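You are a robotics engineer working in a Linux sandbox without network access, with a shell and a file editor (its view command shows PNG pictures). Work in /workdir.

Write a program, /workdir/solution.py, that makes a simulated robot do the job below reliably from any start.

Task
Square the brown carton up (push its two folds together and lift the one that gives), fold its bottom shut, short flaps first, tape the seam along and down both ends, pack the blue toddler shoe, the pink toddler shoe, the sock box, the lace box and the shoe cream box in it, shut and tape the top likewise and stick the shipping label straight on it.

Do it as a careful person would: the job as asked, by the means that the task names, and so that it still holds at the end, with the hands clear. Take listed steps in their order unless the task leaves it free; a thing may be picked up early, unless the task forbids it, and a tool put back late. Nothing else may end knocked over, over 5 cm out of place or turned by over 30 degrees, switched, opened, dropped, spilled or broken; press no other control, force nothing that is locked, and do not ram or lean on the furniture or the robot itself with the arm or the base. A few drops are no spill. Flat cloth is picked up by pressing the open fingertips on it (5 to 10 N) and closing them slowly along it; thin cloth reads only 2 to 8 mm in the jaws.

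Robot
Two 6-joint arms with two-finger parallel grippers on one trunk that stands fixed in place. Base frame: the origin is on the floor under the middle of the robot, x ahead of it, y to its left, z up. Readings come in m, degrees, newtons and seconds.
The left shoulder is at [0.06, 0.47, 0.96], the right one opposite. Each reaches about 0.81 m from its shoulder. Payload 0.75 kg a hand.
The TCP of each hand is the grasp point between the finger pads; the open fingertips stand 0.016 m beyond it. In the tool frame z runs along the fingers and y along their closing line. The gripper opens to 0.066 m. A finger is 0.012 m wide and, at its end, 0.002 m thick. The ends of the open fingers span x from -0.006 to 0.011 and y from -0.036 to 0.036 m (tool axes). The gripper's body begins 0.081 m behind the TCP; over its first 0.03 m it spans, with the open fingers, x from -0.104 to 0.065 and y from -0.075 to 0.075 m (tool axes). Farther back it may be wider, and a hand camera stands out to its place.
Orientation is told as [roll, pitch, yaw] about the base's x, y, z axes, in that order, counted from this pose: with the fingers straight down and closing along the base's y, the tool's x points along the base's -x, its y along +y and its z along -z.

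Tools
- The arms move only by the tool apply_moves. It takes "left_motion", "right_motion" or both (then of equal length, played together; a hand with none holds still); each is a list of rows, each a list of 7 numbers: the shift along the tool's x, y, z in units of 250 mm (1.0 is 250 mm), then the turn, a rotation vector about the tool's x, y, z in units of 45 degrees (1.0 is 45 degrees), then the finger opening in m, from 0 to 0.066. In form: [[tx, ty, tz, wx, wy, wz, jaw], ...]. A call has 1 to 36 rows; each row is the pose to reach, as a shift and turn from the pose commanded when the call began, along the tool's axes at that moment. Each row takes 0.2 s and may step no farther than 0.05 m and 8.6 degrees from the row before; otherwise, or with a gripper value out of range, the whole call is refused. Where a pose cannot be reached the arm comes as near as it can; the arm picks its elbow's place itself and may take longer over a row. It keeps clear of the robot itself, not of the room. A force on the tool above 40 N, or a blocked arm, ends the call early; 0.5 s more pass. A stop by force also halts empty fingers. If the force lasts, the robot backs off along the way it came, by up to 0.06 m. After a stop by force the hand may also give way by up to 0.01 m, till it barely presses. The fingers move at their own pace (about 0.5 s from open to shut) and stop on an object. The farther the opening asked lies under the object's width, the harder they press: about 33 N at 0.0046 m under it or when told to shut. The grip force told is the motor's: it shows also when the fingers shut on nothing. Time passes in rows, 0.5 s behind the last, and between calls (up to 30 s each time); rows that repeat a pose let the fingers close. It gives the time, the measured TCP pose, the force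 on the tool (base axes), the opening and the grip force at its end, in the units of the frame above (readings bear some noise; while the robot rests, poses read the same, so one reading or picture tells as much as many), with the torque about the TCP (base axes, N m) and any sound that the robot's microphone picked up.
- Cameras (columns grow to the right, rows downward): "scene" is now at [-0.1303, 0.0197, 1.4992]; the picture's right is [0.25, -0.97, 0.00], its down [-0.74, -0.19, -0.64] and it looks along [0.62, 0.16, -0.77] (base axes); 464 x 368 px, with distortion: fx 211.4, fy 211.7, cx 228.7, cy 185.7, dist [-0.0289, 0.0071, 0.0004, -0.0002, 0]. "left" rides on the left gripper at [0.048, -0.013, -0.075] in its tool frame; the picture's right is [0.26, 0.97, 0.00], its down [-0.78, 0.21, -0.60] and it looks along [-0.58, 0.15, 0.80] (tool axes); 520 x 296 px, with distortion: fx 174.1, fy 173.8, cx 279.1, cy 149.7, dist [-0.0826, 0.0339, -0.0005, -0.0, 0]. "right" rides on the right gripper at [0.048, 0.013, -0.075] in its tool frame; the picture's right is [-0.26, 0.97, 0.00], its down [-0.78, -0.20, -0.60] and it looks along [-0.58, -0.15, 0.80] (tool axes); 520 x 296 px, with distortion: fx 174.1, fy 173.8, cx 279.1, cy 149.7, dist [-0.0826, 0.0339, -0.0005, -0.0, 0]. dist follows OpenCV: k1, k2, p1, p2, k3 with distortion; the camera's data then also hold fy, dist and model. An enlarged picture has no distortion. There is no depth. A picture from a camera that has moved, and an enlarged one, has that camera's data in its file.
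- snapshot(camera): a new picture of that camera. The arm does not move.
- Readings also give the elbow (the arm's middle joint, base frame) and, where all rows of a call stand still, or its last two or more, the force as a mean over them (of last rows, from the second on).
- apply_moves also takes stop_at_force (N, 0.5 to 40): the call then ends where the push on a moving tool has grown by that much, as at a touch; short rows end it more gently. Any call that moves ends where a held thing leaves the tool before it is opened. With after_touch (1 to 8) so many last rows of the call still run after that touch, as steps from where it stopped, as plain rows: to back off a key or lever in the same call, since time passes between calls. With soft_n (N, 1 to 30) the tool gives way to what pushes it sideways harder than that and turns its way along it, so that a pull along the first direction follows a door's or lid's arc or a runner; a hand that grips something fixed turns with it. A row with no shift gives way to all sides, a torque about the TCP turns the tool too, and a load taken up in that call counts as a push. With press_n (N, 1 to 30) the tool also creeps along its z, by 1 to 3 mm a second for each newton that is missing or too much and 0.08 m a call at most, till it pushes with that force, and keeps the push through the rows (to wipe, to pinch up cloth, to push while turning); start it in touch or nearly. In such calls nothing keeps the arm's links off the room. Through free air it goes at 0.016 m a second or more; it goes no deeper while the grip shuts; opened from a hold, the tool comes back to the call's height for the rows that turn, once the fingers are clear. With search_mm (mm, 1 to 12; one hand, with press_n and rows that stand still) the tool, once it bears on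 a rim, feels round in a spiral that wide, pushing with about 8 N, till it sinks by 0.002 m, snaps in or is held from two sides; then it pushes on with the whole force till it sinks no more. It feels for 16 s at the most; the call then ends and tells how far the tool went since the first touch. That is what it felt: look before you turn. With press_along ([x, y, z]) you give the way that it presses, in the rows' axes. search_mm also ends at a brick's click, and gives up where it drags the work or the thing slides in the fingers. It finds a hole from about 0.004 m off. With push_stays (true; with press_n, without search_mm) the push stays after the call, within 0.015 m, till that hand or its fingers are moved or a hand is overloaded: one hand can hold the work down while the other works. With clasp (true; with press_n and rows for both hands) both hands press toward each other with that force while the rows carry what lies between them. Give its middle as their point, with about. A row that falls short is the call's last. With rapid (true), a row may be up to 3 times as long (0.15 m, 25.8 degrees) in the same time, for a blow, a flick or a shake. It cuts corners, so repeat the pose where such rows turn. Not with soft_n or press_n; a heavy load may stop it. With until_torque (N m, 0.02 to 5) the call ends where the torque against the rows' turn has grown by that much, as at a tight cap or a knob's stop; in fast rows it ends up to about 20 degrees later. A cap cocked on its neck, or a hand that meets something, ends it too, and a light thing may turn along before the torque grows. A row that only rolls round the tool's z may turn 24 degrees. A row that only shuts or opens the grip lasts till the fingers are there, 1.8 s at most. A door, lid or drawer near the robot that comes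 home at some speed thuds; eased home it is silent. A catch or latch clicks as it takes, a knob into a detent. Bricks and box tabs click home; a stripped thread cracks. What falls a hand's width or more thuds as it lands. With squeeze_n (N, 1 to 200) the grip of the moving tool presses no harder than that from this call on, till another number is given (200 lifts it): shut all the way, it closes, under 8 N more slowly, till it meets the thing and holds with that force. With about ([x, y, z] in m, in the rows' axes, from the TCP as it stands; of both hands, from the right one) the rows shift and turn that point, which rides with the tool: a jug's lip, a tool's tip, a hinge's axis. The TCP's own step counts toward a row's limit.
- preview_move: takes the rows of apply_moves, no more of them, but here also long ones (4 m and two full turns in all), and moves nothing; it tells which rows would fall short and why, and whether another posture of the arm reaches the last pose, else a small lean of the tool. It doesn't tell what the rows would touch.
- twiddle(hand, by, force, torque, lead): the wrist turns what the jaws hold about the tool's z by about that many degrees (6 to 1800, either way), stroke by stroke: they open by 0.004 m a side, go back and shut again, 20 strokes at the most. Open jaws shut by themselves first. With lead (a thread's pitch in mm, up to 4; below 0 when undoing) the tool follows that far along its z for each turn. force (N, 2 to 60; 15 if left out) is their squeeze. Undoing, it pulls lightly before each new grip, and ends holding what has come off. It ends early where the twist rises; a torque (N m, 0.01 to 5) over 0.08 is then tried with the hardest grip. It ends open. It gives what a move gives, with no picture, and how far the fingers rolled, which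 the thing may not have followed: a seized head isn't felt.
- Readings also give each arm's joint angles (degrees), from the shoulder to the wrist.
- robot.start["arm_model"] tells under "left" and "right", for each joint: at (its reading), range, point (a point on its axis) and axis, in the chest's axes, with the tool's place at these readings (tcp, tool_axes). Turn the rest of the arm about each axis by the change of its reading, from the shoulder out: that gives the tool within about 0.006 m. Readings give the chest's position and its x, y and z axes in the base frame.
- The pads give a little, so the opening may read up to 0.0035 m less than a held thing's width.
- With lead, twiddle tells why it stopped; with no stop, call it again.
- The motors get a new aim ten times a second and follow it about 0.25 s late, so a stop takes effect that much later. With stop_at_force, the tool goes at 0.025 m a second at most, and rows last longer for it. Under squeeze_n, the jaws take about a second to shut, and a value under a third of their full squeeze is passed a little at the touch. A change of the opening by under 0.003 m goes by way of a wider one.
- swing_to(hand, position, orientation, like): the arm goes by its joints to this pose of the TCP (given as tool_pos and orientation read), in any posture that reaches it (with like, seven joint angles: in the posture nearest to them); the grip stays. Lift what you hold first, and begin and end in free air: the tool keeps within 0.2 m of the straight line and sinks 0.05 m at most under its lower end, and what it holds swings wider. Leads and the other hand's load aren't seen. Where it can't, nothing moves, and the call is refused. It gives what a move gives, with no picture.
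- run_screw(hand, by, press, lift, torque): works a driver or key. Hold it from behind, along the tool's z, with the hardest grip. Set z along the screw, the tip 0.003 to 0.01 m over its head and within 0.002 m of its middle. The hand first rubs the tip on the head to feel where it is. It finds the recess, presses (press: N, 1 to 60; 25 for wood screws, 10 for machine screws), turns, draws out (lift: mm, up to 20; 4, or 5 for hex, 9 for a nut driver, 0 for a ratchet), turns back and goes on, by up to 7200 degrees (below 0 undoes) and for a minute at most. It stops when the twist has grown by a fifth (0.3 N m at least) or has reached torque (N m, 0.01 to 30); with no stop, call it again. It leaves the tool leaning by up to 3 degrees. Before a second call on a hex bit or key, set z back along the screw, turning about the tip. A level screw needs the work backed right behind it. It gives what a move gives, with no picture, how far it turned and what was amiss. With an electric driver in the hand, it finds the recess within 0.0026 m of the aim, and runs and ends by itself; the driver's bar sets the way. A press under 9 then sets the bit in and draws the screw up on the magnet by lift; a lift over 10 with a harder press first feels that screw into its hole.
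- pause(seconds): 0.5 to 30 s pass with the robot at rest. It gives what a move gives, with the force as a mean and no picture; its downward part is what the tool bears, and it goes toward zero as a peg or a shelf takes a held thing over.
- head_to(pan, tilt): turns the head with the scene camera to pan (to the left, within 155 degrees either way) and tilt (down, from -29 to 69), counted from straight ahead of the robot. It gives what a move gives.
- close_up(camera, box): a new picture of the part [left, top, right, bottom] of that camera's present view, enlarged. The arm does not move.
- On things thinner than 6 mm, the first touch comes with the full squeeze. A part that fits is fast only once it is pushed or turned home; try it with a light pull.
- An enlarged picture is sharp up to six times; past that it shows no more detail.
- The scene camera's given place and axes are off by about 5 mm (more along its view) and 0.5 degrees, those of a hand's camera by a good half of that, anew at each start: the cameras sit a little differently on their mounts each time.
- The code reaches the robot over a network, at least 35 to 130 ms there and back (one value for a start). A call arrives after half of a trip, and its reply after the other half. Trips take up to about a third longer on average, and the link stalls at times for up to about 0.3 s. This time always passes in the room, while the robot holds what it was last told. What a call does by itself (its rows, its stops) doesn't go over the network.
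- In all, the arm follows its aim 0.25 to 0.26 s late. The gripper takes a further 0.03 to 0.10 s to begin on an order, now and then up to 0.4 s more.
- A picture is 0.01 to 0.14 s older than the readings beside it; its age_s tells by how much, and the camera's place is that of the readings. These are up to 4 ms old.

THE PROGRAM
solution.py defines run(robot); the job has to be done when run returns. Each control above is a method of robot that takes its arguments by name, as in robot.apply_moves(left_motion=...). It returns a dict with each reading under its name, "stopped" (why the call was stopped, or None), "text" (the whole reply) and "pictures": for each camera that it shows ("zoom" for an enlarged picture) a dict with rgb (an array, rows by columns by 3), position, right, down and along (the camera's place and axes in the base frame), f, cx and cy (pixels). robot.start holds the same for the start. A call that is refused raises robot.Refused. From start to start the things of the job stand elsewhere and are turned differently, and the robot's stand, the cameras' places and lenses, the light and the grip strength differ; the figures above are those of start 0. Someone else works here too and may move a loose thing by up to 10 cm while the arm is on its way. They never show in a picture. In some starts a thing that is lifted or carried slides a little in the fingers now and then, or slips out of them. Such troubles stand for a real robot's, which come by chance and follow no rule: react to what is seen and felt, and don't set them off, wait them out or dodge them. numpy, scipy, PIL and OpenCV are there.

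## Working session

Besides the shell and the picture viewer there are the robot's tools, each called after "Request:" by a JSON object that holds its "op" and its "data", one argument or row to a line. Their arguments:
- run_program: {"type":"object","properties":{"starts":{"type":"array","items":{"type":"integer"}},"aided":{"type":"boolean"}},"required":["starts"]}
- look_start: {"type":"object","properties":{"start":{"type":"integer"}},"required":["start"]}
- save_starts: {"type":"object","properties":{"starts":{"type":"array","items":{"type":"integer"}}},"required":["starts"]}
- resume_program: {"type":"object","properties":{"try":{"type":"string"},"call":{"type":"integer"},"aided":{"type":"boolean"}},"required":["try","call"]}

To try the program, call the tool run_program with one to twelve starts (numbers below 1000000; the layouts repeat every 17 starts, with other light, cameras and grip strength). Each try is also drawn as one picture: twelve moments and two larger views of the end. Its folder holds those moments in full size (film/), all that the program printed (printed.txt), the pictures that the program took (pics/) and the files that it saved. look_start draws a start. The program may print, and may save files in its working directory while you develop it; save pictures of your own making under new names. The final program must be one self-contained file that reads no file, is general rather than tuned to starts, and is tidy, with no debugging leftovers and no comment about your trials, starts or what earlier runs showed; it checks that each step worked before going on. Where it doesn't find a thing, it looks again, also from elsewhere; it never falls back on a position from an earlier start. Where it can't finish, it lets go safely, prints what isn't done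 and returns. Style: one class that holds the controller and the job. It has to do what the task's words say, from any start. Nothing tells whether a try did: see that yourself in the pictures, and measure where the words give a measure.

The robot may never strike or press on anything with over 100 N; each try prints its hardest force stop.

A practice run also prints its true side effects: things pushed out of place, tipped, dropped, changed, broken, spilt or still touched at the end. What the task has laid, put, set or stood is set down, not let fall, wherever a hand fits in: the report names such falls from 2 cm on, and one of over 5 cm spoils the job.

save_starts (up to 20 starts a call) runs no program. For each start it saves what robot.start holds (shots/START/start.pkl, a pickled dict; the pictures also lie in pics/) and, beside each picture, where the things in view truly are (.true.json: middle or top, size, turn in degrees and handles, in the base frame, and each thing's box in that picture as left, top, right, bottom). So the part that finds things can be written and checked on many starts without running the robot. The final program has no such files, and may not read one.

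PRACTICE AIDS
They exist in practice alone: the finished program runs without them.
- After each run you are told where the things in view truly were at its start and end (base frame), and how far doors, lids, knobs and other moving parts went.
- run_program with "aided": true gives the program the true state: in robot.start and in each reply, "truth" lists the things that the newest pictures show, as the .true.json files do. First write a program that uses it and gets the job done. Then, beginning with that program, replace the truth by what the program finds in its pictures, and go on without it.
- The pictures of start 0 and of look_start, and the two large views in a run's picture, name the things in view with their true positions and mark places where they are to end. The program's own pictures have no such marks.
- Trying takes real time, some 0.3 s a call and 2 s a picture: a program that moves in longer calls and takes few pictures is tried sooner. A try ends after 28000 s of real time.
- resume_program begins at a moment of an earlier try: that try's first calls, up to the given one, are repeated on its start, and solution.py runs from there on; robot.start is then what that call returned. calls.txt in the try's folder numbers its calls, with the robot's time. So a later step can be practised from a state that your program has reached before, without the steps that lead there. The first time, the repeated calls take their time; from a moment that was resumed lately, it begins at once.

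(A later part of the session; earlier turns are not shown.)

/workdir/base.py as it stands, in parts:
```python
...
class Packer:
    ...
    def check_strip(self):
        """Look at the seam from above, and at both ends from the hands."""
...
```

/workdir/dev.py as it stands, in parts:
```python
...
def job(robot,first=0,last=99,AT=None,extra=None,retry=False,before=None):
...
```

```bash
cd /workdir && sed -n 900,1405p base.py
```

```text
            q = reaching(hand, pose)
            return np.inf if q is None else np.linalg.norm(forward(hand, q + lag(hand, q, 0, pose))[0] - pose.p)

        fold = self.places["flat carton"]
        best = Place(vec(0.335, within(fold, 0, -0.1, 0)[1] + 0.1, TABLE), np.eye(3))
        places = (partway(fold, best, t) for t in np.linspace(0, 1, 21))
        return next((p for p in places if max(give(*hold) for hold in self.on_folds(p, 0, 30).items()) < 0.054), best)

    def on_folds(self, fold, angle, force=0, out=0, up=0):
        """The fingertips on both folds, with the short walls raised by an angle; past square the left fold is lifted."""
        (c, s), tilt, pitch = cs(angle), turn(X, max(0, angle - 93) / 2), min(80, 128 - angle)
        left = tilt @ (0, 0.264 + out, self.floor["left"] + 0.01 * cs(pitch)[0])
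        right = tilt @ (0, -0.169 * c - out, self.floor["right"] + 0.0015 + 0.162 * s)
        edge = vec(np.clip(0.3 - within(fold, 0, -0.427, 0)[0], 0, 0.028), -0.258, up)
        return {"left": tip(within(fold, *edge + left), fold.axes @ tilt @ aimed(-90, pitch), 0.044,
                            force * fold.axes @ (0, -0.85, -0.17)),
                "right": tip(within(fold, *edge + right), fold.axes @ aimed(90, 60), 0.044,
                             force * fold.axes @ unit(left - right + 0.03 * max(0, 1 - angle / 30) * Z))}

    def square_up(self):
        """Push the folds together, lift the right one and go well past square, since the board springs back."""
        def go(*way, **options):
            self.move(**together([self.on_folds(*w) for w in way]), **options)
            self.note("folds")

        self.park(*HANDS)
        goal, start = self.racking_place(), 0
        with suppress(RuntimeError):
            start = 90 + self.find_tube()[1]
        if start < 10:
            self.make_room()
            start = 0
        fold = self.places["flat carton"]
        self.swing(**self.on_folds(fold, start, 0, 0.014, 0.12))
        self.move(**self.on_folds(fold, start, 0, 0.014, 0.03))
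        self.settle(*HANDS)
        if not start:
            seen = follow(self.look(within(fold, 0, -0.21, 0), 0.7), FLAT, fold)
            demand(close(seen, fold, 0.025, 8), "the carton has been moved")
            self.move(**self.on_folds(fold, 0, 0, 0.014, -0.006), step=0.005, hold=2)
            self.floor = {h: self.tip_of(h)[2] - TABLE for h in HANDS}
            self.note(f"floor {np.round(list(self.floor.values()), 4)} seen {np.round(seen.p - fold.p, 3)}")
        go((fold, start, 0, 0.014, 0.008), (fold, start, 0, 0.008), (fold, start), step=0.006)
        go((fold, start, 5), step=0.006)
        if not start:
            lay, fold = fold, self.opening_place()
            go(*[(partway(lay, fold, t), 0, 9) for t in np.linspace(0, 1, 5)], step=0.01)
            self.places["flat carton"] = fold
        opening = ((0, 0, 14), (0, 5, 24), (0, 13, 30), (0, 22, 26), (0.1, 32, 16), (0.2, 42, 9))
        go((fold, start, 7), *[(partway(fold, goal, t), a, force) for t, a, force in opening if a >= start], step=0.006)
        angle = max(start, 42)
        go(*[(partway(fold, goal, t), angle, 7) for t in (0.4, 0.7, 1)], step=0.012)
        self.places["flat carton"] = goal
        go(*[(goal, a, 6) for a in np.linspace(angle, 93, 4)], step=0.012)
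        go(*[(goal, a, 6) for a in (102, 111, 120)], step=0.012)
        go((goal, 130, 6), (goal, 137, 7), step=0.012)
        self.call("pause", seconds=15)
        go((goal, 125, 2), (goal, 110, 1), (goal, 93), step=0.012)
        go((goal, 85, 0, 0.004), (goal, 85, 0, 0.04, 0.03), (goal, 80, 0, 0.07, 0.2), step=0.015)
        demand(self.find_tube()[1] > -13, "the carton is not square")

    def stand_up(self):
        """Pinch the bottom's short flaps and stand the carton on its other end."""
        if self.box:
            return
        fold, rack = self.find_tube()
        start, goal = lying(fold, rack), Place(vec(0.345, 0.03, UPENDED.p[2]), turn(Z, -8))

        def pinch(t, jaw, out=0, up=0):
            place, (c, s) = partway(start, goal, t), cs(90 * t)
            place.p[2] = TABLE + 0.0885 * c + 0.198 * s + up
            return {h: tip(within(place, 0.045, 0.127 * g + 0.045 * cs(rack)[1], 0.05 + out),
                           place.axes @ aimed(0, 112), jaw) for h, g in SIDE.items()}

        self.swing(**pinch(0, 0.06, 0.05, 0.13))
        self.move(**together([pinch(0, 0.06, 0.05), pinch(0, 0.06)]), step=0.015)
        self.move(**pinch(0, 0))
        self.note("pinch")
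        demand(min(map(self.width, HANDS)) > 0.001, "a flap is not in the fingers")
        way = [pinch(t, 0, up=0.02) for t in np.linspace(0, 1, 10)]
        self.carrying = HANDS
        self.move(**together(way[:7]), step=0.02, spin=5)
        self.box = goal
        self.move(**together(way[7:]), step=0.02, spin=5)
        self.move(**pinch(1, 0, up=-0.003), step=0.006)
        self.note("stood")
        self.carrying = ()
        self.move(**pinch(1, 0.05))
        self.move(**pinch(1, 0.05, 0.06))

    def slide(self, goal):
        """Draw the open carton to another place by its upright short flaps."""
        def pinch(place, up, jaw):
            return {h: tip(within(place, 0, 0.131 * g, 0.048 + up), place.axes @ turn(X, -8 * g) @ DOWN, jaw)
                    for h, g in SIDE.items()}

        for _ in range(3):
            self.park(*HANDS)
            box = self.find_box(0)
            if close(box, goal, 0.015, 4.5):
                return
            self.swing(**pinch(box, 0.07, 0.05))
            for way in ([(box, 0, 0.05)], [(box, 0, 0)], [(partway(box, goal, i / 6), 0.003, 0) for i in range(7)],
                        [(goal, 0, 0.04)], [(goal, 0.07, 0.04)]):
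                self.move(**together([pinch(*w) for w in way]), step=0.014)
            self.box = goal
        raise RuntimeError("the carton does not follow the hands")

    def turn_over(self):
        """Clasp the carton by its ends, roll it upright in the air and set it down for packing."""
        if self.box.p[2] < 0.9:
            return
        box = self.find_box(90)
        start, goal = Place(box.p - 0.068 * Z, box.axes), Place(PACKING.p - 0.047 * Z, PACKING.axes)
        aloft = Place(vec(0.365, 0.08, 1.0), UPENDED.axes)

        def clasp(place, roll, pitch, force=0, out=0, up=0):
            right = place.axes @ aimed(90, pitch) @ turn(Z, roll)
            left = place.axes @ aimed(-72, pitch) @ turn(Z, 270 - roll)
            return {"right": Pose(within(place, 0, -0.13 - out, up) - right @ FINGERTIP, right, 0.066, force * place.axes[:, 1]),
                    "left": Pose(within(place, 0, 0.131 + out, up) - left @ FINGERTIP, left, 0, -force * place.axes[:, 1])}

        ready = clasp(start, 180, 36, 0, 0.04, 0.11)
        self.swing(left=ready["left"])
        self.swing(right=ready["right"], bend=-1)
        self.move(**clasp(start, 180, 36, 0, 0.02))
        self.move(**together([clasp(start, 180, 36), clasp(start, 180, 36, 11)]), step=0.005)
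        self.move(**clasp(start, 180, 30, 11, up=0.05), step=0.015)
        self.move(**clasp(aloft, 180, 0, 11), step=0.015)
        self.note(f"apart {np.linalg.norm(self.tip_of('left') - self.tip_of('right')):.3f}")
        demand(np.linalg.norm(self.tip_of("left") - self.tip_of("right")) > 0.235, "the carton is not between the hands")
        self.carrying = HANDS
        self.move(**together([clasp(aloft, r, 0, 11) for r in range(150, -1, -30)]), step=0.015)
        self.box = PACKING
        self.note("rolled")
        self.move(**together([clasp(goal, 0, 30, 11, up=0.05), clasp(goal, 0, 34, 11)]), step=0.012)
        self.note("down")
        self.carrying = ()
        self.move(**together([clasp(goal, 0, 34), clasp(goal, 0, 34, 0, 0.012, 0.03), clasp(goal, 0, 34, 0, 0.05, 0.2)]), step=0.012)

    # ---- flaps ----

    def on_short_flap(self, box, out, x, angle, reach, force=0, up=0):
        """A point on the flap of the end that faces out, folded by an angle, and the push on it there."""
        c, s = cs(angle)
        normal = c * out + s * Z
        point = 0.127 * out + vec(x, 0, up - 0.0053) + reach * (c * Z - s * out) + 0.003 * normal
        return within(box, *point), -force * box.axes @ normal

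    def on_short_flaps(self, box, *fold):
        touches = {h: self.on_short_flap(box, g * Y, 0.009 * (1 - g), *fold) for h, g in SIDE.items()}
        return {h: tip(point, box.axes @ aimed(-90 * SIDE[h], 50) @ turn(Z, -90), 0, push) for h, (point, push) in touches.items()}

    def astride_corner(self, box, roll, *fold):
        """The left hand with one finger on the far short flap and the other outside the left long flap."""
        point, push = self.on_short_flap(box, Y, -0.055, *fold)
        axes = box.axes @ aimed(-92, 33) @ turn(Z, -roll)
        return Pose(point - axes @ (0.004, 0.036, 0.016), axes, 0.066, push + np.clip(roll / 7 - 7, 0, 5) * box.axes[:, 0])

    def on_long_flap(self, hand, x, z, inward=0, down=0):
        g = SIDE[hand]
        return tip(within(self.box, -g * x, 0.066 + 0.008 * g, z), self.box.axes @ aimed(52 - 78 * g, 40), 0,
                   self.box.axes @ (g * inward, 0, -down))

    def fold_long_flaps(self, *hands):
        def on_flaps(*touch):
            return {h: self.on_long_flap(h, *touch) for h in hands}

        way = ((0.09, 0.07), (0.08, 0.07, 4), (0.04, 0.054, 4, 2), (0.026, 0.03, 2, 6), (0.027, 0, 0, 16))
        self.swing(**on_flaps(0.125, 0.13))
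        self.move(**on_flaps(0.125, 0.07))
        self.move(**together([on_flaps(*w) for w in way]), step=0.008)
        self.note(f"long {[round(self.tip_of(h)[2] - self.box.p[2], 3) for h in hands]}")
        demand(max(self.tip_of(h)[2] for h in hands) < self.box.p[2] + 0.025, "a long flap does not go down")

    def fold_all_flaps(self):
        box = self.box
        arc = ((0, 0.058, 0), (30, 0.058, 2), (60, 0.05, 4), (80, 0.045, 5), (104, 0.04, 6))
        clear = self.on_short_flaps(box, 90, 0.01, 0, 0.12)
        self.swing(**self.on_short_flaps(box, -20, 0.06, 0, 0.06))
        self.move(**self.on_short_flaps(box, -20, 0.06))
        self.move(**together([self.on_short_flaps(box, *a) for a in arc]), step=0.008)
        self.note("shorts")
        self.move(clear["left"])
        self.swing(left=self.astride_corner(box, 35, 30, 0.03, 0, 0.09))
        self.move(self.astride_corner(box, 35, 30, 0.03))
        self.move([self.astride_corner(box, 35, *a) for a in ((55, 0.03, 2), (80, 0.029, 6), (100, 0.028, 17))], step=0.008)
        self.note("astride")
        self.move([self.astride_corner(box, roll, 100, 0.028, 20) for roll in (50, 65, 80, 95, 108)])
        self.note("rolled")
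        self.move(right=clear["right"])
        box = self.find_box((95, 0, 90, 50))
        self.fold_long_flaps("right")
        self.move([self.astride_corner(box, roll, 90, *w) for roll, *w in ((85, 0.028, 4), (65, 0.028, 0, 0.006), (65, -0.05, 0, 0.04))],
                  step=0.012)
        self.move(self.shifted("left", 0.09 * Z))
        self.note("out")
        self.find_box((90, 90, 90, 30))
        self.fold_long_flaps("left")

    def shut(self):
        """Fold the flaps that are not yet down, the short ones first, and leave the right hand astride the seam."""
        self.park(*HANDS)
        self.find_box(0, (50, 0, 50, 0), (80, 35, 80, 35), 90)
        if self.flaps[1::2].min() > 20:
            self.fold_long_flaps(*HANDS)
        else:
            self.fold_all_flaps()
        axes = self.aim["right"].axes
        self.move(right=[self.shifted("right", jaw / 2 * axes[:, 1], jaw=jaw, push=-8 * Z) for jaw in np.linspace(0, 0.066, 9)])
        self.move(right=self.shifted("right", 0, push=-21 * Z))
        self.move([self.on_long_flap("left", x, z) for x, z in ((0.035, 0.02), (0.1, 0.12))])
        self.note("held")

    # ---- tape ----

    def gun_tilted(self, gun, angle, back, up=0, borne=0.7):
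        """The left hand's pose with the gun's handle raised by an angle over its nose on the bench."""
        axes, (c, s) = gun.axes @ turn(Y, angle), cs(angle)
        grip = within(gun, *GUN_GRIP) + (0.2 * s + 0.019 * (c - 1) + up) * Z - back * gun.axes[:, 0]
        tool = axes @ self.held.axes.T
        return Pose(grip + axes @ (GUN_ROLLER - GUN_GRIP) - tool @ self.held.p, tool, 0, borne * GUN_WEIGHT)

    def gun_at(self, y, z, lean, push=(0, 0), x=0, yaw=0, cant=15):
        """The left hand's pose that puts the roller there, with the gun leaning along the seam.

        The gun is canted so that a push swivels its handle against the hand's body, where it cannot give way."""
        gun = self.box.axes @ turn(Z, yaw) @ turn(X, -lean) @ turn(Y, -cant) @ np.column_stack([-Z, -Y, -X])
        axes = gun @ self.held.axes.T
        push = self.box.axes @ (0, *push)
        return eased("left", Pose(within(self.box, x, y, z) - axes @ self.held.p, axes, 0, push + GUN_WEIGHT,
                                  np.cross(axes @ self.held.p, push + 1.5 * Z)), self.held.p)

    def find_roller(self):
        """Look how the gun sits in the fingers."""
        self.settle("left")
        p, axes = self.measured("left")
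        pivot, last = p + axes @ within(self.held, *GUN_GRIP - GUN_ROLLER), axes @ self.held.axes
        view = self.look(pivot - last @ GUN_GRIP, 0.42)

        def model(x):
            turned = last @ Rot.from_rotvec(x[3:] / 2, degrees=True).as_matrix()
            return GUN, Place(pivot + last @ x[:3] / 1000 - turned @ GUN_GRIP, turned)

        x = fit(view, model, [vec(0, 0, 0, 0, a, 0) for a in (-30, 0, 30)], vec(2, 20, 6, 2, 0.3, 2))
        demand(convincing(view, *model(x)), "the tape gun is not in the fingers")
        gun = model(x * (1, 0, 1, 0, 1, 0))[1]
        self.held = Place(axes.T @ (within(gun, *GUN_ROLLER) - p), axes.T @ gun.axes)

    def grip_gun(self, slant):
        def over(gun, up):
            return Pose(within(gun, *GUN_GRIP) + up * Z, gun.axes @ slant, 0.054)

        def go_to(gun):
            self.swing(left=over(gun, 0.22))
            self.move(over(gun, 0.05))

        gun = self.approach("left", "tape gun", go_to)
        self.move(over(gun, 0), step=0.01)
        self.grip("left", 0)
        demand(0.018 < self.width("left") < 0.027, "the tape gun's handle is not in the fingers")
        self.gun_home, self.places["tape gun"] = self.gun_home or gun, gun
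        return gun

    def slide_gun(self, goal):
        """Draw the gun over the bench to a place, unless it lies there."""
        for _ in range(3):
            self.park("left")
            gun = self.find("tape gun")
            if close(gun, goal, 0.025, 7):
                return
            gun = self.grip_gun(DOWN)
            places = [partway(gun, goal, t) for t in (0.33, 0.67, 1)]
            self.move([Pose(within(place, *GUN_GRIP), place.axes @ DOWN) for place in places], step=0.012, spin=4)
            self.places["tape gun"] = goal
            self.grip("left", 0.054)
            self.move(self.shifted("left", 0.15 * Z))
        raise RuntimeError("the tape gun does not follow the hand")

    def fetch_gun(self):
        """Take the gun backhanded; for that its nose has to point well to the left of the arm."""
        x, y, _ = self.gun_spot.p - SHOULDER["left"]
        self.slide_gun(Place(self.gun_spot.p, turn(Z, np.degrees(np.arctan2(y, x)) + 22)))
        gun = self.grip_gun(GUN_SLANT)
        self.held = Place(GUN_SLANT.T @ (GUN_ROLLER - GUN_GRIP), GUN_SLANT.T)
        way = ((15, 0.01), (30, 0.02), (45, 0.03), (58, 0.04), (70, 0.047), (70, 0.047, 0.05))
        self.move([self.gun_tilted(gun, *w) for w in way], step=0.015)

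    def seat_gun(self):
        """Press the roller's rim on the carton, so that the handle lies against the hand, and look where it is then."""
        self.roll(GUN_READY, step=0.025)
        self.find_roller()
        self.find_box(90)
        self.roll((0.165, 0.05, 45, (0, 0), 0, 0, 10), step=0.025)
        for z, push in ((0.05, 0), (0.02, 10), (0.02, 10), (0.05, 0)):
            self.roll((0.1, z, 40, (0, -push), -0.02, 0, 25), step=0.015)
        self.roll((0.165, 0.035, 28), step=0.025)
        self.find_roller()

    def lay_gun_down(self):
        gun, roller = self.places["tape gun"], within(Place(*self.measured("left")), *self.held.p)
        self.move(self.shifted("left", max(0, self.box.p[2] + 0.07 - roller[2]) * Z, push=GUN_WEIGHT, twist=0 * X))
        self.roll(GUN_READY, step=0.025)
        self.find_roller()
        self.move(self.gun_tilted(gun, 70, 0.047, 0.05, 1))
        way = ((62, 0.03, 0.02), (62, 0.03, 0.004), (50, 0.07, 0.004), (38, 0.1, 0.004), (25, 0.1, 0.004), (12, 0, 0.004), (0, 0, 0, 0))
        self.move([self.gun_tilted(gun, *w) for w in way], step=0.015)
        self.grip("left", 0.054)
        self.held = None
        self.move(left=self.shifted("left", 0.25 * Z))

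    def roll(self, *way, step=0.007):
        """Take the roller along a way; tell what was heard."""
        before = len(self.heard)
        self.move([self.gun_at(*w) for w in way], step=step, spin=4 if step < 0.01 else 6)
        return self.heard[before:]

    def tape_near_end(self):
        """Roll up the near end, harder or farther to a side till tape is heard to unroll."""
        def on_end(z, push, x, out=0):
            return -0.141 - out, z, 120 * z - 20, (push, 0), x, -11, 2

        for push, x in ((6.5, 0.001), (8.5, 0.005), (8.5, -0.011), (8.5, 0.019), (11, 0.005), (11, -0.024), (11, 0.03)):
            self.roll(on_end(-0.07, 0, x, 0.013), step=0.025)
            if "rip" in self.roll(on_end(-0.07, push, x), on_end(-0.038, push, x)):
                self.note_push(push)
                self.roll(on_end(0.004, push, x))
                self.note("end", self.box)
                return x
            self.note_push(push)
        raise RuntimeError("the tape does not stick")

    def press_on(self, way, push, x):
        """Roll through (y, z, lean), seeking the seam to both sides where no tape unrolls; tell where it was found."""
        back = np.r_[-0.008 * unit(push), 0]
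        self.roll((*way[0] + back, (0, 0), x), (*way[0], push, x))
        for point in way[1:]:
            heard = self.roll((*point, push, x))
            for aside in (0.012, -0.024, 0.036, -0.048):
                if "rip" not in heard:
                    heard += self.roll((*point + back, (0, 0), x), (*point + back, (0, 0), x + aside),
                                       (*point, 1.2 * vec(*push), x + aside))
                    x += aside
                    self.note(f"seek {x:.3f}", self.box)
            demand("rip" in heard and "snap" not in heard, "the tape has left the seam")
        self.note("end", self.box)
        return x

    def lay_strip(self):
        """Tape up the near end, along the seam and down the far end, and cut the tape off there."""
        self.roll(GUN_READY, *[(y, z, -15, (0, 0), x, 0, 2) for x, y, z in ((-0.08, 0.08, 0.07), (-0.08, -0.11, 0.07), (0, -0.165, 0.04))], step=0.025)
        x = self.tape_near_end() / 2 - 0.004
        self.roll((-0.138, 0.04, -12, (0, 0), x), (-0.104, 0.036, -12, (0, 0), x))
        x = self.press_on([vec(-0.102, 0.016, -12), vec(-0.072, 0.016, -17)], (0, -8.5), x)
        aside = tip(within(self.box, 0.062, 0, 0.02), self.box.axes @ aimed(140, 40), 0)
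        self.move(right=[self.shifted("right", 0.02 * Z, push=0 * Z), aside, aside._replace(p=aside.p - 0.02 * Z, push=-19 * Z)])
        x = self.press_on(np.linspace((-0.066, 0.016, 0), (0.114, 0.016, 22), 6), (0, -8.5), x)
        self.roll((0.125, 0.028, 22, (0, 0), x), (0.163, 0.025, 25))
        self.find_roller()
        self.roll((0.165, 0.015, 60), (0.162, -0.005, 88), step=0.012)
        self.note("over", self.box)
        x = self.press_on([vec(0.144, -0.014, 91), vec(0.144, -0.054, 91)], (-5.5, 0), 0.009)
        heard = self.roll((0.144, -0.054, 45, (-4.5, 0), x), (0.146, -0.052, 30, (-4.5, 0), x), step=0.012)
        self.note("cut", self.box)
        heard += self.roll((0.17, -0.045, 30), (0.18, 0.07, 25), step=0.025)
        demand("snap" in heard, "the tape is not cut off")

    def check_strip(self):
        """Look at the seam from above, and at both ends from the hands."""
        self.park(*HANDS)
        box = self.find_box(90)
        marks = [redness(self.look(box.p, 0.4), box, block([0], np.linspace(-0.11, 0.11, 12), [0]))]
        self.swing(**{h: tip(within(box, 0, 0.22 * g, 0.03), box.axes @ aimed(-90 * g, 68), 0.066) for h, g in SIDE.items()})
        for hand, g in SIDE.items():
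            view = self.look(within(box, 0, 0.128 * g, -0.04), 0.2, hand)
            marks.append(redness(view, box, block([0], [0.128 * g], [-0.02, -0.03, -0.04])))
        self.park(*HANDS)
        self.note(f"strip {[(100 * m).round() for m in marks]}")
        demand(np.concatenate(marks).min() > 0.05, "the strip of tape has a gap")

    def seal(self):
        self.shut()
        self.fetch_gun()
        self.seat_gun()
        self.lay_strip()
        self.move(right=self.shifted("right", 0.1 * Z, push=0 * Z))
        self.lay_gun_down()
        self.check_strip()

    # ---- label ----

    def draw_aside(self):
        """Press on the taped carton and draw it away from the label's feeder."""
        def on_top(place, up, force=0):
            return tip(place.p + up * Z, place.axes @ aimed(90, 55), 0.066, -force * Z)

        for _ in range(3):
            self.park(*HANDS)
            box = self.find_box(90)
            if close(box, LABELLING, 0.025, 15):
                return
            self.swing(right=on_top(box, 0.08))
            self.move(right=[on_top(box, 0.004), on_top(box, 0.004, 14), on_top(LABELLING, 0.004, 14), on_top(LABELLING, 0.06)],
                      step=0.012)
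            self.box = LABELLING
        raise RuntimeError("the carton does not follow the hand")

    def stick_label(self):
        def pinch(place, x, z, pitch, jaw=0):
            return tip(within(place, x, 0, z), place.axes @ aimed(0, pitch) @ turn(Z, -90), jaw)

        def dab(x, y, up=0, force=0):
            return tip(within(spot, x, y, up), box.axes @ aimed(100, 50), 0, -force * Z)

        def go_to(label):
            self.swing(left=pinch(label, -0.08, 0.14, 10, 0.03), bend=-1)
            self.move(pinch(label, -0.08, 0, 30, 0.03))

        self.find("label")
        box = self.find_box(90)
        label = self.approach("left", "label", go_to)
        self.move(pinch(label, -0.044, 0.002, 30, 0.03), step=0.008)
        self.grip("left", 0)
        self.move([pinch(label, -0.06, 0.02, 30), pinch(label, -0.1, 0.05, 25), pinch(label, -0.14, 0.15, 10)], step=0.01)
        spot = Place(within(box, -0.0435, 0, 0), box.axes @ turn(Z, -90))
        self.move([pinch(spot, -0.15, 0.12, 10), pinch(spot, -0.045, 0.09, 10), pinch(spot, -0.044, 0.06, 14)])
        self.settle("left")
        view, held = self.look(spot.p + 0.045 * Z, 0.3), Place(spot.p + 0.045 * Z, spot.axes)
        seen = follow(view, LABEL, held)
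        self.note_label(view, held, seen)
        demand(convincing(view, LABEL, seen, 0.3), "the label is not in the fingers")
        over = Place(spot.p + held.p - seen.p, spot.axes @ seen.axes.T @ held.axes)
        self.move([pinch(over, -0.045, 0.055, 18), pinch(over, -0.042, 0.03, 28), pinch(over, -0.042, 0.015, 35)], step=0.008)
        self.swing(right=dab(0.035, 0, 0.1))
        self.move(right=[dab(0.035, 0, 0.01), dab(0.035, 0, 0.004, 8)], step=0.012)
        self.grip("left", 0.014)
        self.move([pinch(over, -0.08, 0.018, 35, 0.014), pinch(over, -0.14, 0.08, 35, 0.014)], step=0.008)
        self.park("left")
        self.move(right=dab(0.035, 0, 0.025))
        for y, x in product((0, -0.026, 0.026), (0.045, 0.015, -0.015, -0.045)):
            self.move(right=[dab(x, y, 0.025), dab(x, y, 0.004), dab(x, y, 0.004, 8)], step=0.012)
            self.move(right=dab(x, y, 0.025))
        self.park("right")
        view = self.look(spot.p, 0.3)
        seen = follow(view, LABEL, spot)
        self.note_label(view, spot, seen)
        demand(convincing(view, LABEL, seen, 0.3) and close(seen, spot, 0.03, 10), "the label does not lie straight on the top")

    # ---- the job ----

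    def let_go(self):
        """After a mishap, set down what the hands hold and take them out of the way."""
        def lower():
            room = min(lowest(h, self.joints(h)) for h in self.carrying) - TABLE
            self.move(**{h: self.shifted(h, -room * Z) for h in self.carrying}, stop_at_force=20)

        def release(up):
            self.move(**{h: self.shifted(h, up * Z, jaw=min(0.066, self.width(h) + 0.015), push=0 * X) for h in free})

        if self.width("left") < 0.015:
            self.held = None
        free = HANDS[1:] if self.held else HANDS
        laden = len(self.carrying) == 2 or self.carrying and self.width("right") > 0.015
        actions = [lower] * bool(laden) + [lambda: release(0), lambda: release(0.13), lambda: self.park(*free)]
        for action in actions + [self.lay_gun_down] * bool(self.held) + [lambda: self.park(*HANDS)]:
            with suppress(RuntimeError, self.robot.Refused):
                action()
        self.carrying = ()

    def steps(self):
        """What is to be done, in order: (words, method, arguments)."""
        return [("check the cameras and arms", self.calibrate),
                ("make room on the bench", self.make_room),
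                ("square the carton up", self.square_up),
                ("stand it on end", self.stand_up),
                ("set it ready for taping", self.slide, UPENDED),
                ("shut and tape its bottom", self.seal),
                ("turn it upright", self.turn_over),
                ("set it ready for packing", self.slide, PACKING),
                *[(f"pack the {name}", self.pack, name, roll) for name, roll in zip(GOODS, (22, -22, -30, 0, 30))],
                ("set the carton ready for taping", self.slide, CLOSING),
                ("shut and tape its top", self.seal),
                ("put the tape gun back", lambda: self.slide_gun(self.gun_home)),
                ("draw the carton aside", self.draw_aside),
                ("stick the label on", self.stick_label)]

    def attempt(self, words, method, *arguments):
        """Try a step a few times; tell whether it worked."""
        for _ in range(4):
            try:
                method(*arguments)
                return True
            except (RuntimeError, self.robot.Refused) as trouble:
                print(f"Could not {words}: {trouble}")
                self.let_go()
        return False

    def run(self):
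        steps = self.steps()
        while steps and self.attempt(*steps[0]):
            del steps[0]
        print("Not done: " + ", ".join(step[0] for step in steps) if steps else "The carton is packed, taped and labelled.")


def run(robot):
    Packer(robot).run()
```

```bash
cd /workdir && cat > solution.py <<'E'
import sys
sys.path.insert(0,'/workdir')
from dev import *
def before(b):
    b.held=None; b.gun_spot=b.gun_home; b.carrying=()
    try: b.check_strip()
    except RuntimeError as e: print('CHECK',e)
def run(robot): job(robot,6,13,('105_start8',404),before=before)
E
tail -5 runs/105_start8/calls.txt | cut -c1-150
```

```text
400 764.1 s apply_moves
401 765.3 s pause
402 765.4 s snapshot
403 765.5 s close_up
404 765.7 s close_up
```

Request:
{"op": "resume_program", "data": {
  "try": "105_start8",
  "call": 404,
  "aided": true
}}

```text
start 8: the program ran to its end; ended at 1127 s after 198 calls; force stops 0; side effects: shoe cream box was let fall 2 cm into its place; picture: runs/107_start8/film.png
truly, at the start (base frame, m): blue toddler shoe middle [0.275, -0.291, 0.781], turned 180.0 degrees; brown carton inside top [0.421, 0.277, 0.828], turned -100.0 degrees; pink toddler shoe middle [0.538, -0.223, 0.781], turned -116.0 degrees; sock box middle [0.354, -0.202, 0.756], turned 101.0 degrees; lace box middle [0.338, -0.096, 0.752], turned -157.0 degrees; shoe cream box middle [0.44, -0.072, 0.757], turned 133.0 degrees; shipping label middle [0.697, 0.328, 0.815], turned -101.0 degrees; brown carton right bottom flap middle [0.341, 0.077, 0.745], turned to -0.0 degrees (shut 90.0, open 0.0); brown carton back bottom flap middle [0.344, 0.118, 0.752], turned to 0.0 degrees (shut 90.0, open 0.0); brown carton back wall middle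 [0.441, 0.101, 0.752], turned to 178.0 degrees (shut 90.0, open 0.0); brown carton back top flap middle [0.539, 0.085, 0.752], turned to 0.0 degrees (shut 90.0, open 0.0); brown carton front bottom flap middle [0.372, 0.285, 0.742], turned to 0.0 degrees (shut 90.0, open 0.0); brown carton left bottom flap middle [0.383, 0.324, 0.749], turned to 0.0 degrees (shut 90.0, open 0.0); brown carton left wall middle [0.476, 0.308, 0.749], turned to 2.0 degrees (shut 90.0, open 0.0); carton leaflet middle [0.737, -0.011, 0.873], turned -90.0 degrees; brown carton front top flap middle [0.567, 0.252, 0.742], turned to 0.0 degrees (shut 90.0, open 0.0)
truly, at the end (base frame, m): brown carton middle [0.428, 0.07, 0.797], turned -113.0 degrees; blue toddler shoe middle [0.375, 0.05, 0.788], turned 70.0 degrees; pink toddler shoe middle [0.286, 0.094, 0.788], turned 68.0 degrees; lace box middle [0.381, 0.183, 0.759], turned 154.0 degrees; shoe cream box middle [0.44, 0.161, 0.764], turned 157.0 degrees; shipping label middle [0.697, 0.328, 0.815], turned -101.0 degrees; brown carton left top flap middle [0.398, 0.223, 0.892], turned to -0.8 degrees (shut 90.0, open 0.0); brown carton back top flap middle [0.269, 0.141, 0.896], turned to -0.5 degrees (shut 90.0, open 0.0)
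truly, parts that move: brown carton right bottom flap turns from 90 (shut) to 0 (open) degrees: -0 at the start, -0 to 90 on the way, 89.7 at the end; brown carton back bottom flap turns from 90 (shut) to 0 (open) degrees: 0 at the start, 0 to 90.3 on the way, 90 at the end; brown carton back wall turns from 90 (shut) to 0 (open) degrees: 178 at the start, 88.7 to 178 on the way, 88.7 at the end; brown carton back top flap turns from 90 (shut) to 0 (open) degrees: 0 at the start, -0.8 to 0 on the way, -0.5 at the end; brown carton front bottom flap turns from 90 (shut) to 0 (open) degrees: 0 at the start, 0 to 90.2 on the way, 90 at the end; brown carton left bottom flap turns from 90 (shut) to 0 (open) degrees: 0 at the start, 0 to 90 on the way, 89.7 at the end; brown carton left wall turns from 90 (shut) to 0 (open) degrees: 2 at the start, 2 to 91.4 on the way, 91.3 at the end; brown carton front top flap turns from 90 (shut) to 0 (open) degrees: 0 at the start, -1.8 to 2.3 on the way, -1.4 at the end
berr[6 6]-1 [419] strip [array([33., 33., 34., 34., 35., 35., 36., 36., 36., 37., 37., 37]), array([21., 21., 20]), array([39., 39., 38])] box[349 91 939] -43 tilt0 rack91 l90 f90 L e[-3 3 -2] F[2 1 3] w66 R e[-1 -2 1] F[-1 0 -3] w66
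END 602
```

```bash
cd /workdir; ./lg 107
```

```text
107_start8
== 6 @419
berr[6 6]-1 [430] apart 0.259 box[358 83 1070] -44 tilt1 rack91 l90 r90 f90 b90 L e[-0 -2 -3] F[-5 8 1] w0 R e[-7 -0 2] F[-1 -11 2] w66
[432] rolled box[363 79 1036] -44 tilt1 rack91 l-0 r-0 L e[-0 -0 0] F[-6 13 0] w0 R e[5 -0 -5] F[4 -17 -3] w66
[434] down box[353 19 855] -30 tilt0 rack91 l-0 r-0 L e[0 -0 8] F[-7 16 11] w0 R e[9 -2 5] F[1 -31 17] w66
== 7 @435
== 8 @438
[448] pick blue shoe [281 -292] -178 2 (0, 90, 0)
 glance [0 5] 3 [0.66 0.05]
berr[7 1]-1 [465] in 0.106 box[353 22 855] -30 tilt0 rack91 r-0 f1 b-0 L e[-3 4 -5] F[1 0 1] w0 R e[0 0 1] F[-1 0 0] w51
goods blue[46 -37 -66] t0
== 9 @470
[478] pick pink shoe [544 -225] -114 2 (0, 90, 0)
 glance [-1 6] 0 [0.66 0.09]
berr[7 1]-1 [495] in 0.098 L e[-4 4 -4] F[-1 -0 -0] w0 R e[-3 3 9] F[-2 1 9] w51
goods blue[50 -38 -67] t0 pink[-44 -32 -66] t0
== 10 @500
[506] pick sock box [359 -204] -169 0 (0, 70, 0)
 glance [-1 5] 4 [0.21 0.04]
 glance [-3 -2] 2 [0.63 0.02]
berr[7 2]-1 [534] in 0.094 box[359 26 855] -30 tilt0 rack91 l-2 f-2 b-0 L e[-4 5 -4] F[0 0 1] w0 R e[1 5 13] F[-0 -11 9] w46
goods blue[49 -40 -66] t0 pink[-45 -33 -66] t0 sock[-36 82 -69] t3
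== 11 @539
[543] pick lace box [605 -356] -90 0 (180, 70, 0)
 glance [-2 2] 3 [0.4 0 ]
berr[6 1]-1 [560] in 0.102 box[359 26 855] -30 tilt0 rack91 l-4 f-2 b-0 L e[-4 5 -4] F[-1 1 -1] w0 R e[2 2 5] F[-1 -9 2] w38
goods blue[48 -40 -66] t0 pink[-52 -35 -66] t0 sock[-48 84 -78] t65 lace[6 85 -95] t0
== 12 @565
[567] pick shoe cream box [454 -358] 165 0 (0, 70, 0)
 glance [0 4] 1 [0.38 0.03]
berr[7 2]-0 [584] in 0.091 box[360 28 855] -30 tilt0 rack91 l-3 f-1 b-0 L e[-4 5 -4] F[0 -1 -0] w0 R e[11 5 16] F[1 -10 8] w41
goods blue[49 -40 -66] t0 pink[-50 -36 -66] t0 sock[-36 83 -83] t90 lace[0 84 -95] t0 shoe[63 88 -90] t0
== 13 @589
berr[10 2]+1 berr[7 1]+0 
```

View /workdir/runs/107_start8/film.png

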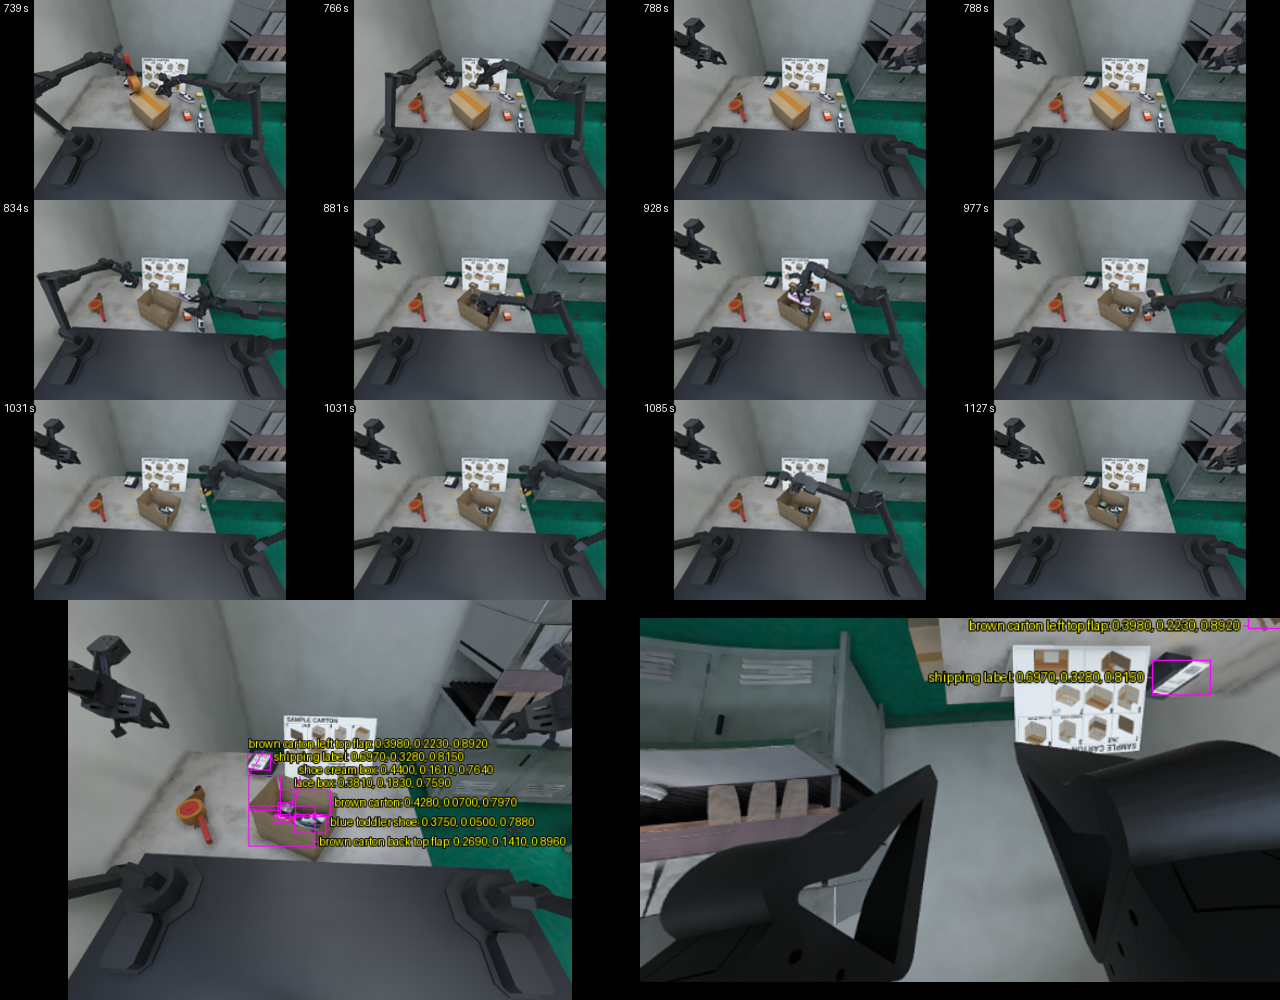

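```bash
cd /workdir && ./sj 14 17 107_start8 602
```

```text
08:17:09
```

Request:
{"op": "resume_program", "data": {
  "try": "107_start8",
  "call": 602,
  "aided": true
}}

```text
start 8: the program ran to its end; ended at 1258 s after 62 calls; force stops 0; side effects: pk carton back top is still touched; pk carton front top is still touched; pk gun is still touched; shoe cream box was let fall 2 cm into its place; picture: runs/108_start8/film.png
truly, at the start (base frame, m): blue toddler shoe middle [0.275, -0.291, 0.781], turned 180.0 degrees; brown carton inside top [0.421, 0.277, 0.828], turned -100.0 degrees; pink toddler shoe middle [0.538, -0.223, 0.781], turned -116.0 degrees; sock box middle [0.354, -0.202, 0.756], turned 101.0 degrees; lace box middle [0.338, -0.096, 0.752], turned -157.0 degrees; shoe cream box middle [0.44, -0.072, 0.757], turned 133.0 degrees; shipping label middle [0.697, 0.328, 0.815], turned -101.0 degrees; brown carton right bottom flap middle [0.341, 0.077, 0.745], turned to -0.0 degrees (shut 90.0, open 0.0); brown carton back bottom flap middle [0.344, 0.118, 0.752], turned to 0.0 degrees (shut 90.0, open 0.0); brown carton back wall middle [0.441, 0.101, 0.752], turned to 178.0 degrees (shut 90.0, open 0.0); brown carton back top flap middle [0.539, 0.085, 0.752], turned to 0.0 degrees (shut 90.0, open 0.0); brown carton front bottom flap middle [0.372, 0.285, 0.742], turned to 0.0 degrees (shut 90.0, open 0.0); brown carton left bottom flap middle [0.383, 0.324, 0.749], turned to 0.0 degrees (shut 90.0, open 0.0); brown carton left wall middle [0.476, 0.308, 0.749], turned to 2.0 degrees (shut 90.0, open 0.0); carton leaflet middle [0.737, -0.011, 0.873], turned -90.0 degrees; brown carton front top flap middle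 [0.567, 0.252, 0.742], turned to 0.0 degrees (shut 90.0, open 0.0)
truly, at the end (base frame, m): brown carton middle [0.428, 0.07, 0.797], turned -113.0 degrees; shipping label middle [0.697, 0.328, 0.815], turned -101.0 degrees; brown carton front top flap middle [0.388, 0.087, 0.853], turned to 90.3 degrees (shut 90.0, open 0.0); brown carton left top flap middle [0.38, 0.183, 0.849], turned to 90.0 degrees (shut 90.0, open 0.0); red tape gun middle [0.228, -0.128, 0.904], turned 49.0 degrees; brown carton back top flap middle [0.309, 0.124, 0.853], turned to 90.3 degrees (shut 90.0, open 0.0); brown carton right top flap middle [0.317, 0.028, 0.849], turned to 90.0 degrees (shut 90.0, open 0.0); brown carton left wall middle [0.397, 0.222, 0.797], turned to 91.2 degrees (shut 90.0, open 0.0); brown carton back wall middle [0.269, 0.141, 0.797], turned to 88.8 degrees (shut 90.0, open 0.0); brown carton right wall middle [0.299, -0.012, 0.797], turned to 91.2 degrees (shut 90.0, open 0.0); carton leaflet middle [0.737, -0.011, 0.873], turned -90.0 degrees; label feeder middle [0.723, 0.323, 0.777], turned -101.0 degrees
truly, parts that move: brown carton right bottom flap turns from 90 (shut) to 0 (open) degrees: -0 at the start, -0 to 90 on the way, 89.7 at the end; brown carton back bottom flap turns from 90 (shut) to 0 (open) degrees: 0 at the start, 0 to 90.3 on the way, 90 at the end; brown carton back wall turns from 90 (shut) to 0 (open) degrees: 178 at the start, 88.7 to 178 on the way, 88.8 at the end; brown carton back top flap turns from 90 (shut) to 0 (open) degrees: 0 at the start, -0.6 to 90.3 on the way, 90.3 at the end; brown carton front bottom flap turns from 90 (shut) to 0 (open) degrees: 0 at the start, 0 to 90.2 on the way, 90 at the end; brown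 carton left bottom flap turns from 90 (shut) to 0 (open) degrees: 0 at the start, 0 to 90 on the way, 89.7 at the end; brown carton left wall turns from 90 (shut) to 0 (open) degrees: 2 at the start, 2 to 91.4 on the way, 91.2 at the end; brown carton front top flap turns from 90 (shut) to 0 (open) degrees: 0 at the start, -1.8 to 90.3 on the way, 90.3 at the end
ERR RuntimeError('the left hand falls short in row 6 (row 6: 664
```

```bash
cd /workdir; ./lg 108
```

```text
108_start8
== 14 @603
berr[8 2]+0 [-1 -1 6 6] [618] rolled box[349 105 855] -23 tilt0 rack91 l98 r104 f-1 b56 L e[4 -1 1] F[-4 -2 19] w63 R e[-4 1 1] F[1 1 8] w0
berr[6 -0]-1 [625] long [np.float64(0.009)] box[349 105 855] -23 tilt0 rack91 l97 r90 f90 b57 L e[5 -0 1] F[-2 -2 18] w63 R e[-4 2 9] F[1 5 20] w0
berr[6 0]-1 [633] long [np.float64(0.008)] box[349 105 855] -23 tilt0 rack91 l90 r90 f90 b90 L e[5 1 8] F[0 0 20] w0 R e[-4 3 10] F[1 2 19] w0
[637] held box[348 105 855] -23 tilt0 rack91 l90 r90 f90 b90 L e[3 -1 5] F[1 -0 0] w0 R e[18 -1 12] F[5 8 20] w64
 glance [-1 1] 3 [0.73 0.05]
held [149 32 120] true [156 31 114] 3
berr[6 0]-0 held [140 32 133] true [145 34 127] 1
!! 664 left hand  row 6 (row 6: the arm would meet the other arm; short by 0.013 m and 2.0 degrees)
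ERR RuntimeError('the left hand falls short in row 6 (row 6: the arm would meet the other arm; short by 0.013 m and 2.0 degrees)') ['seal:1284', 'lay_strip:1251', 'tape_near_end:1223', 'roll:1214', 'move:538', 'demand:448']
```

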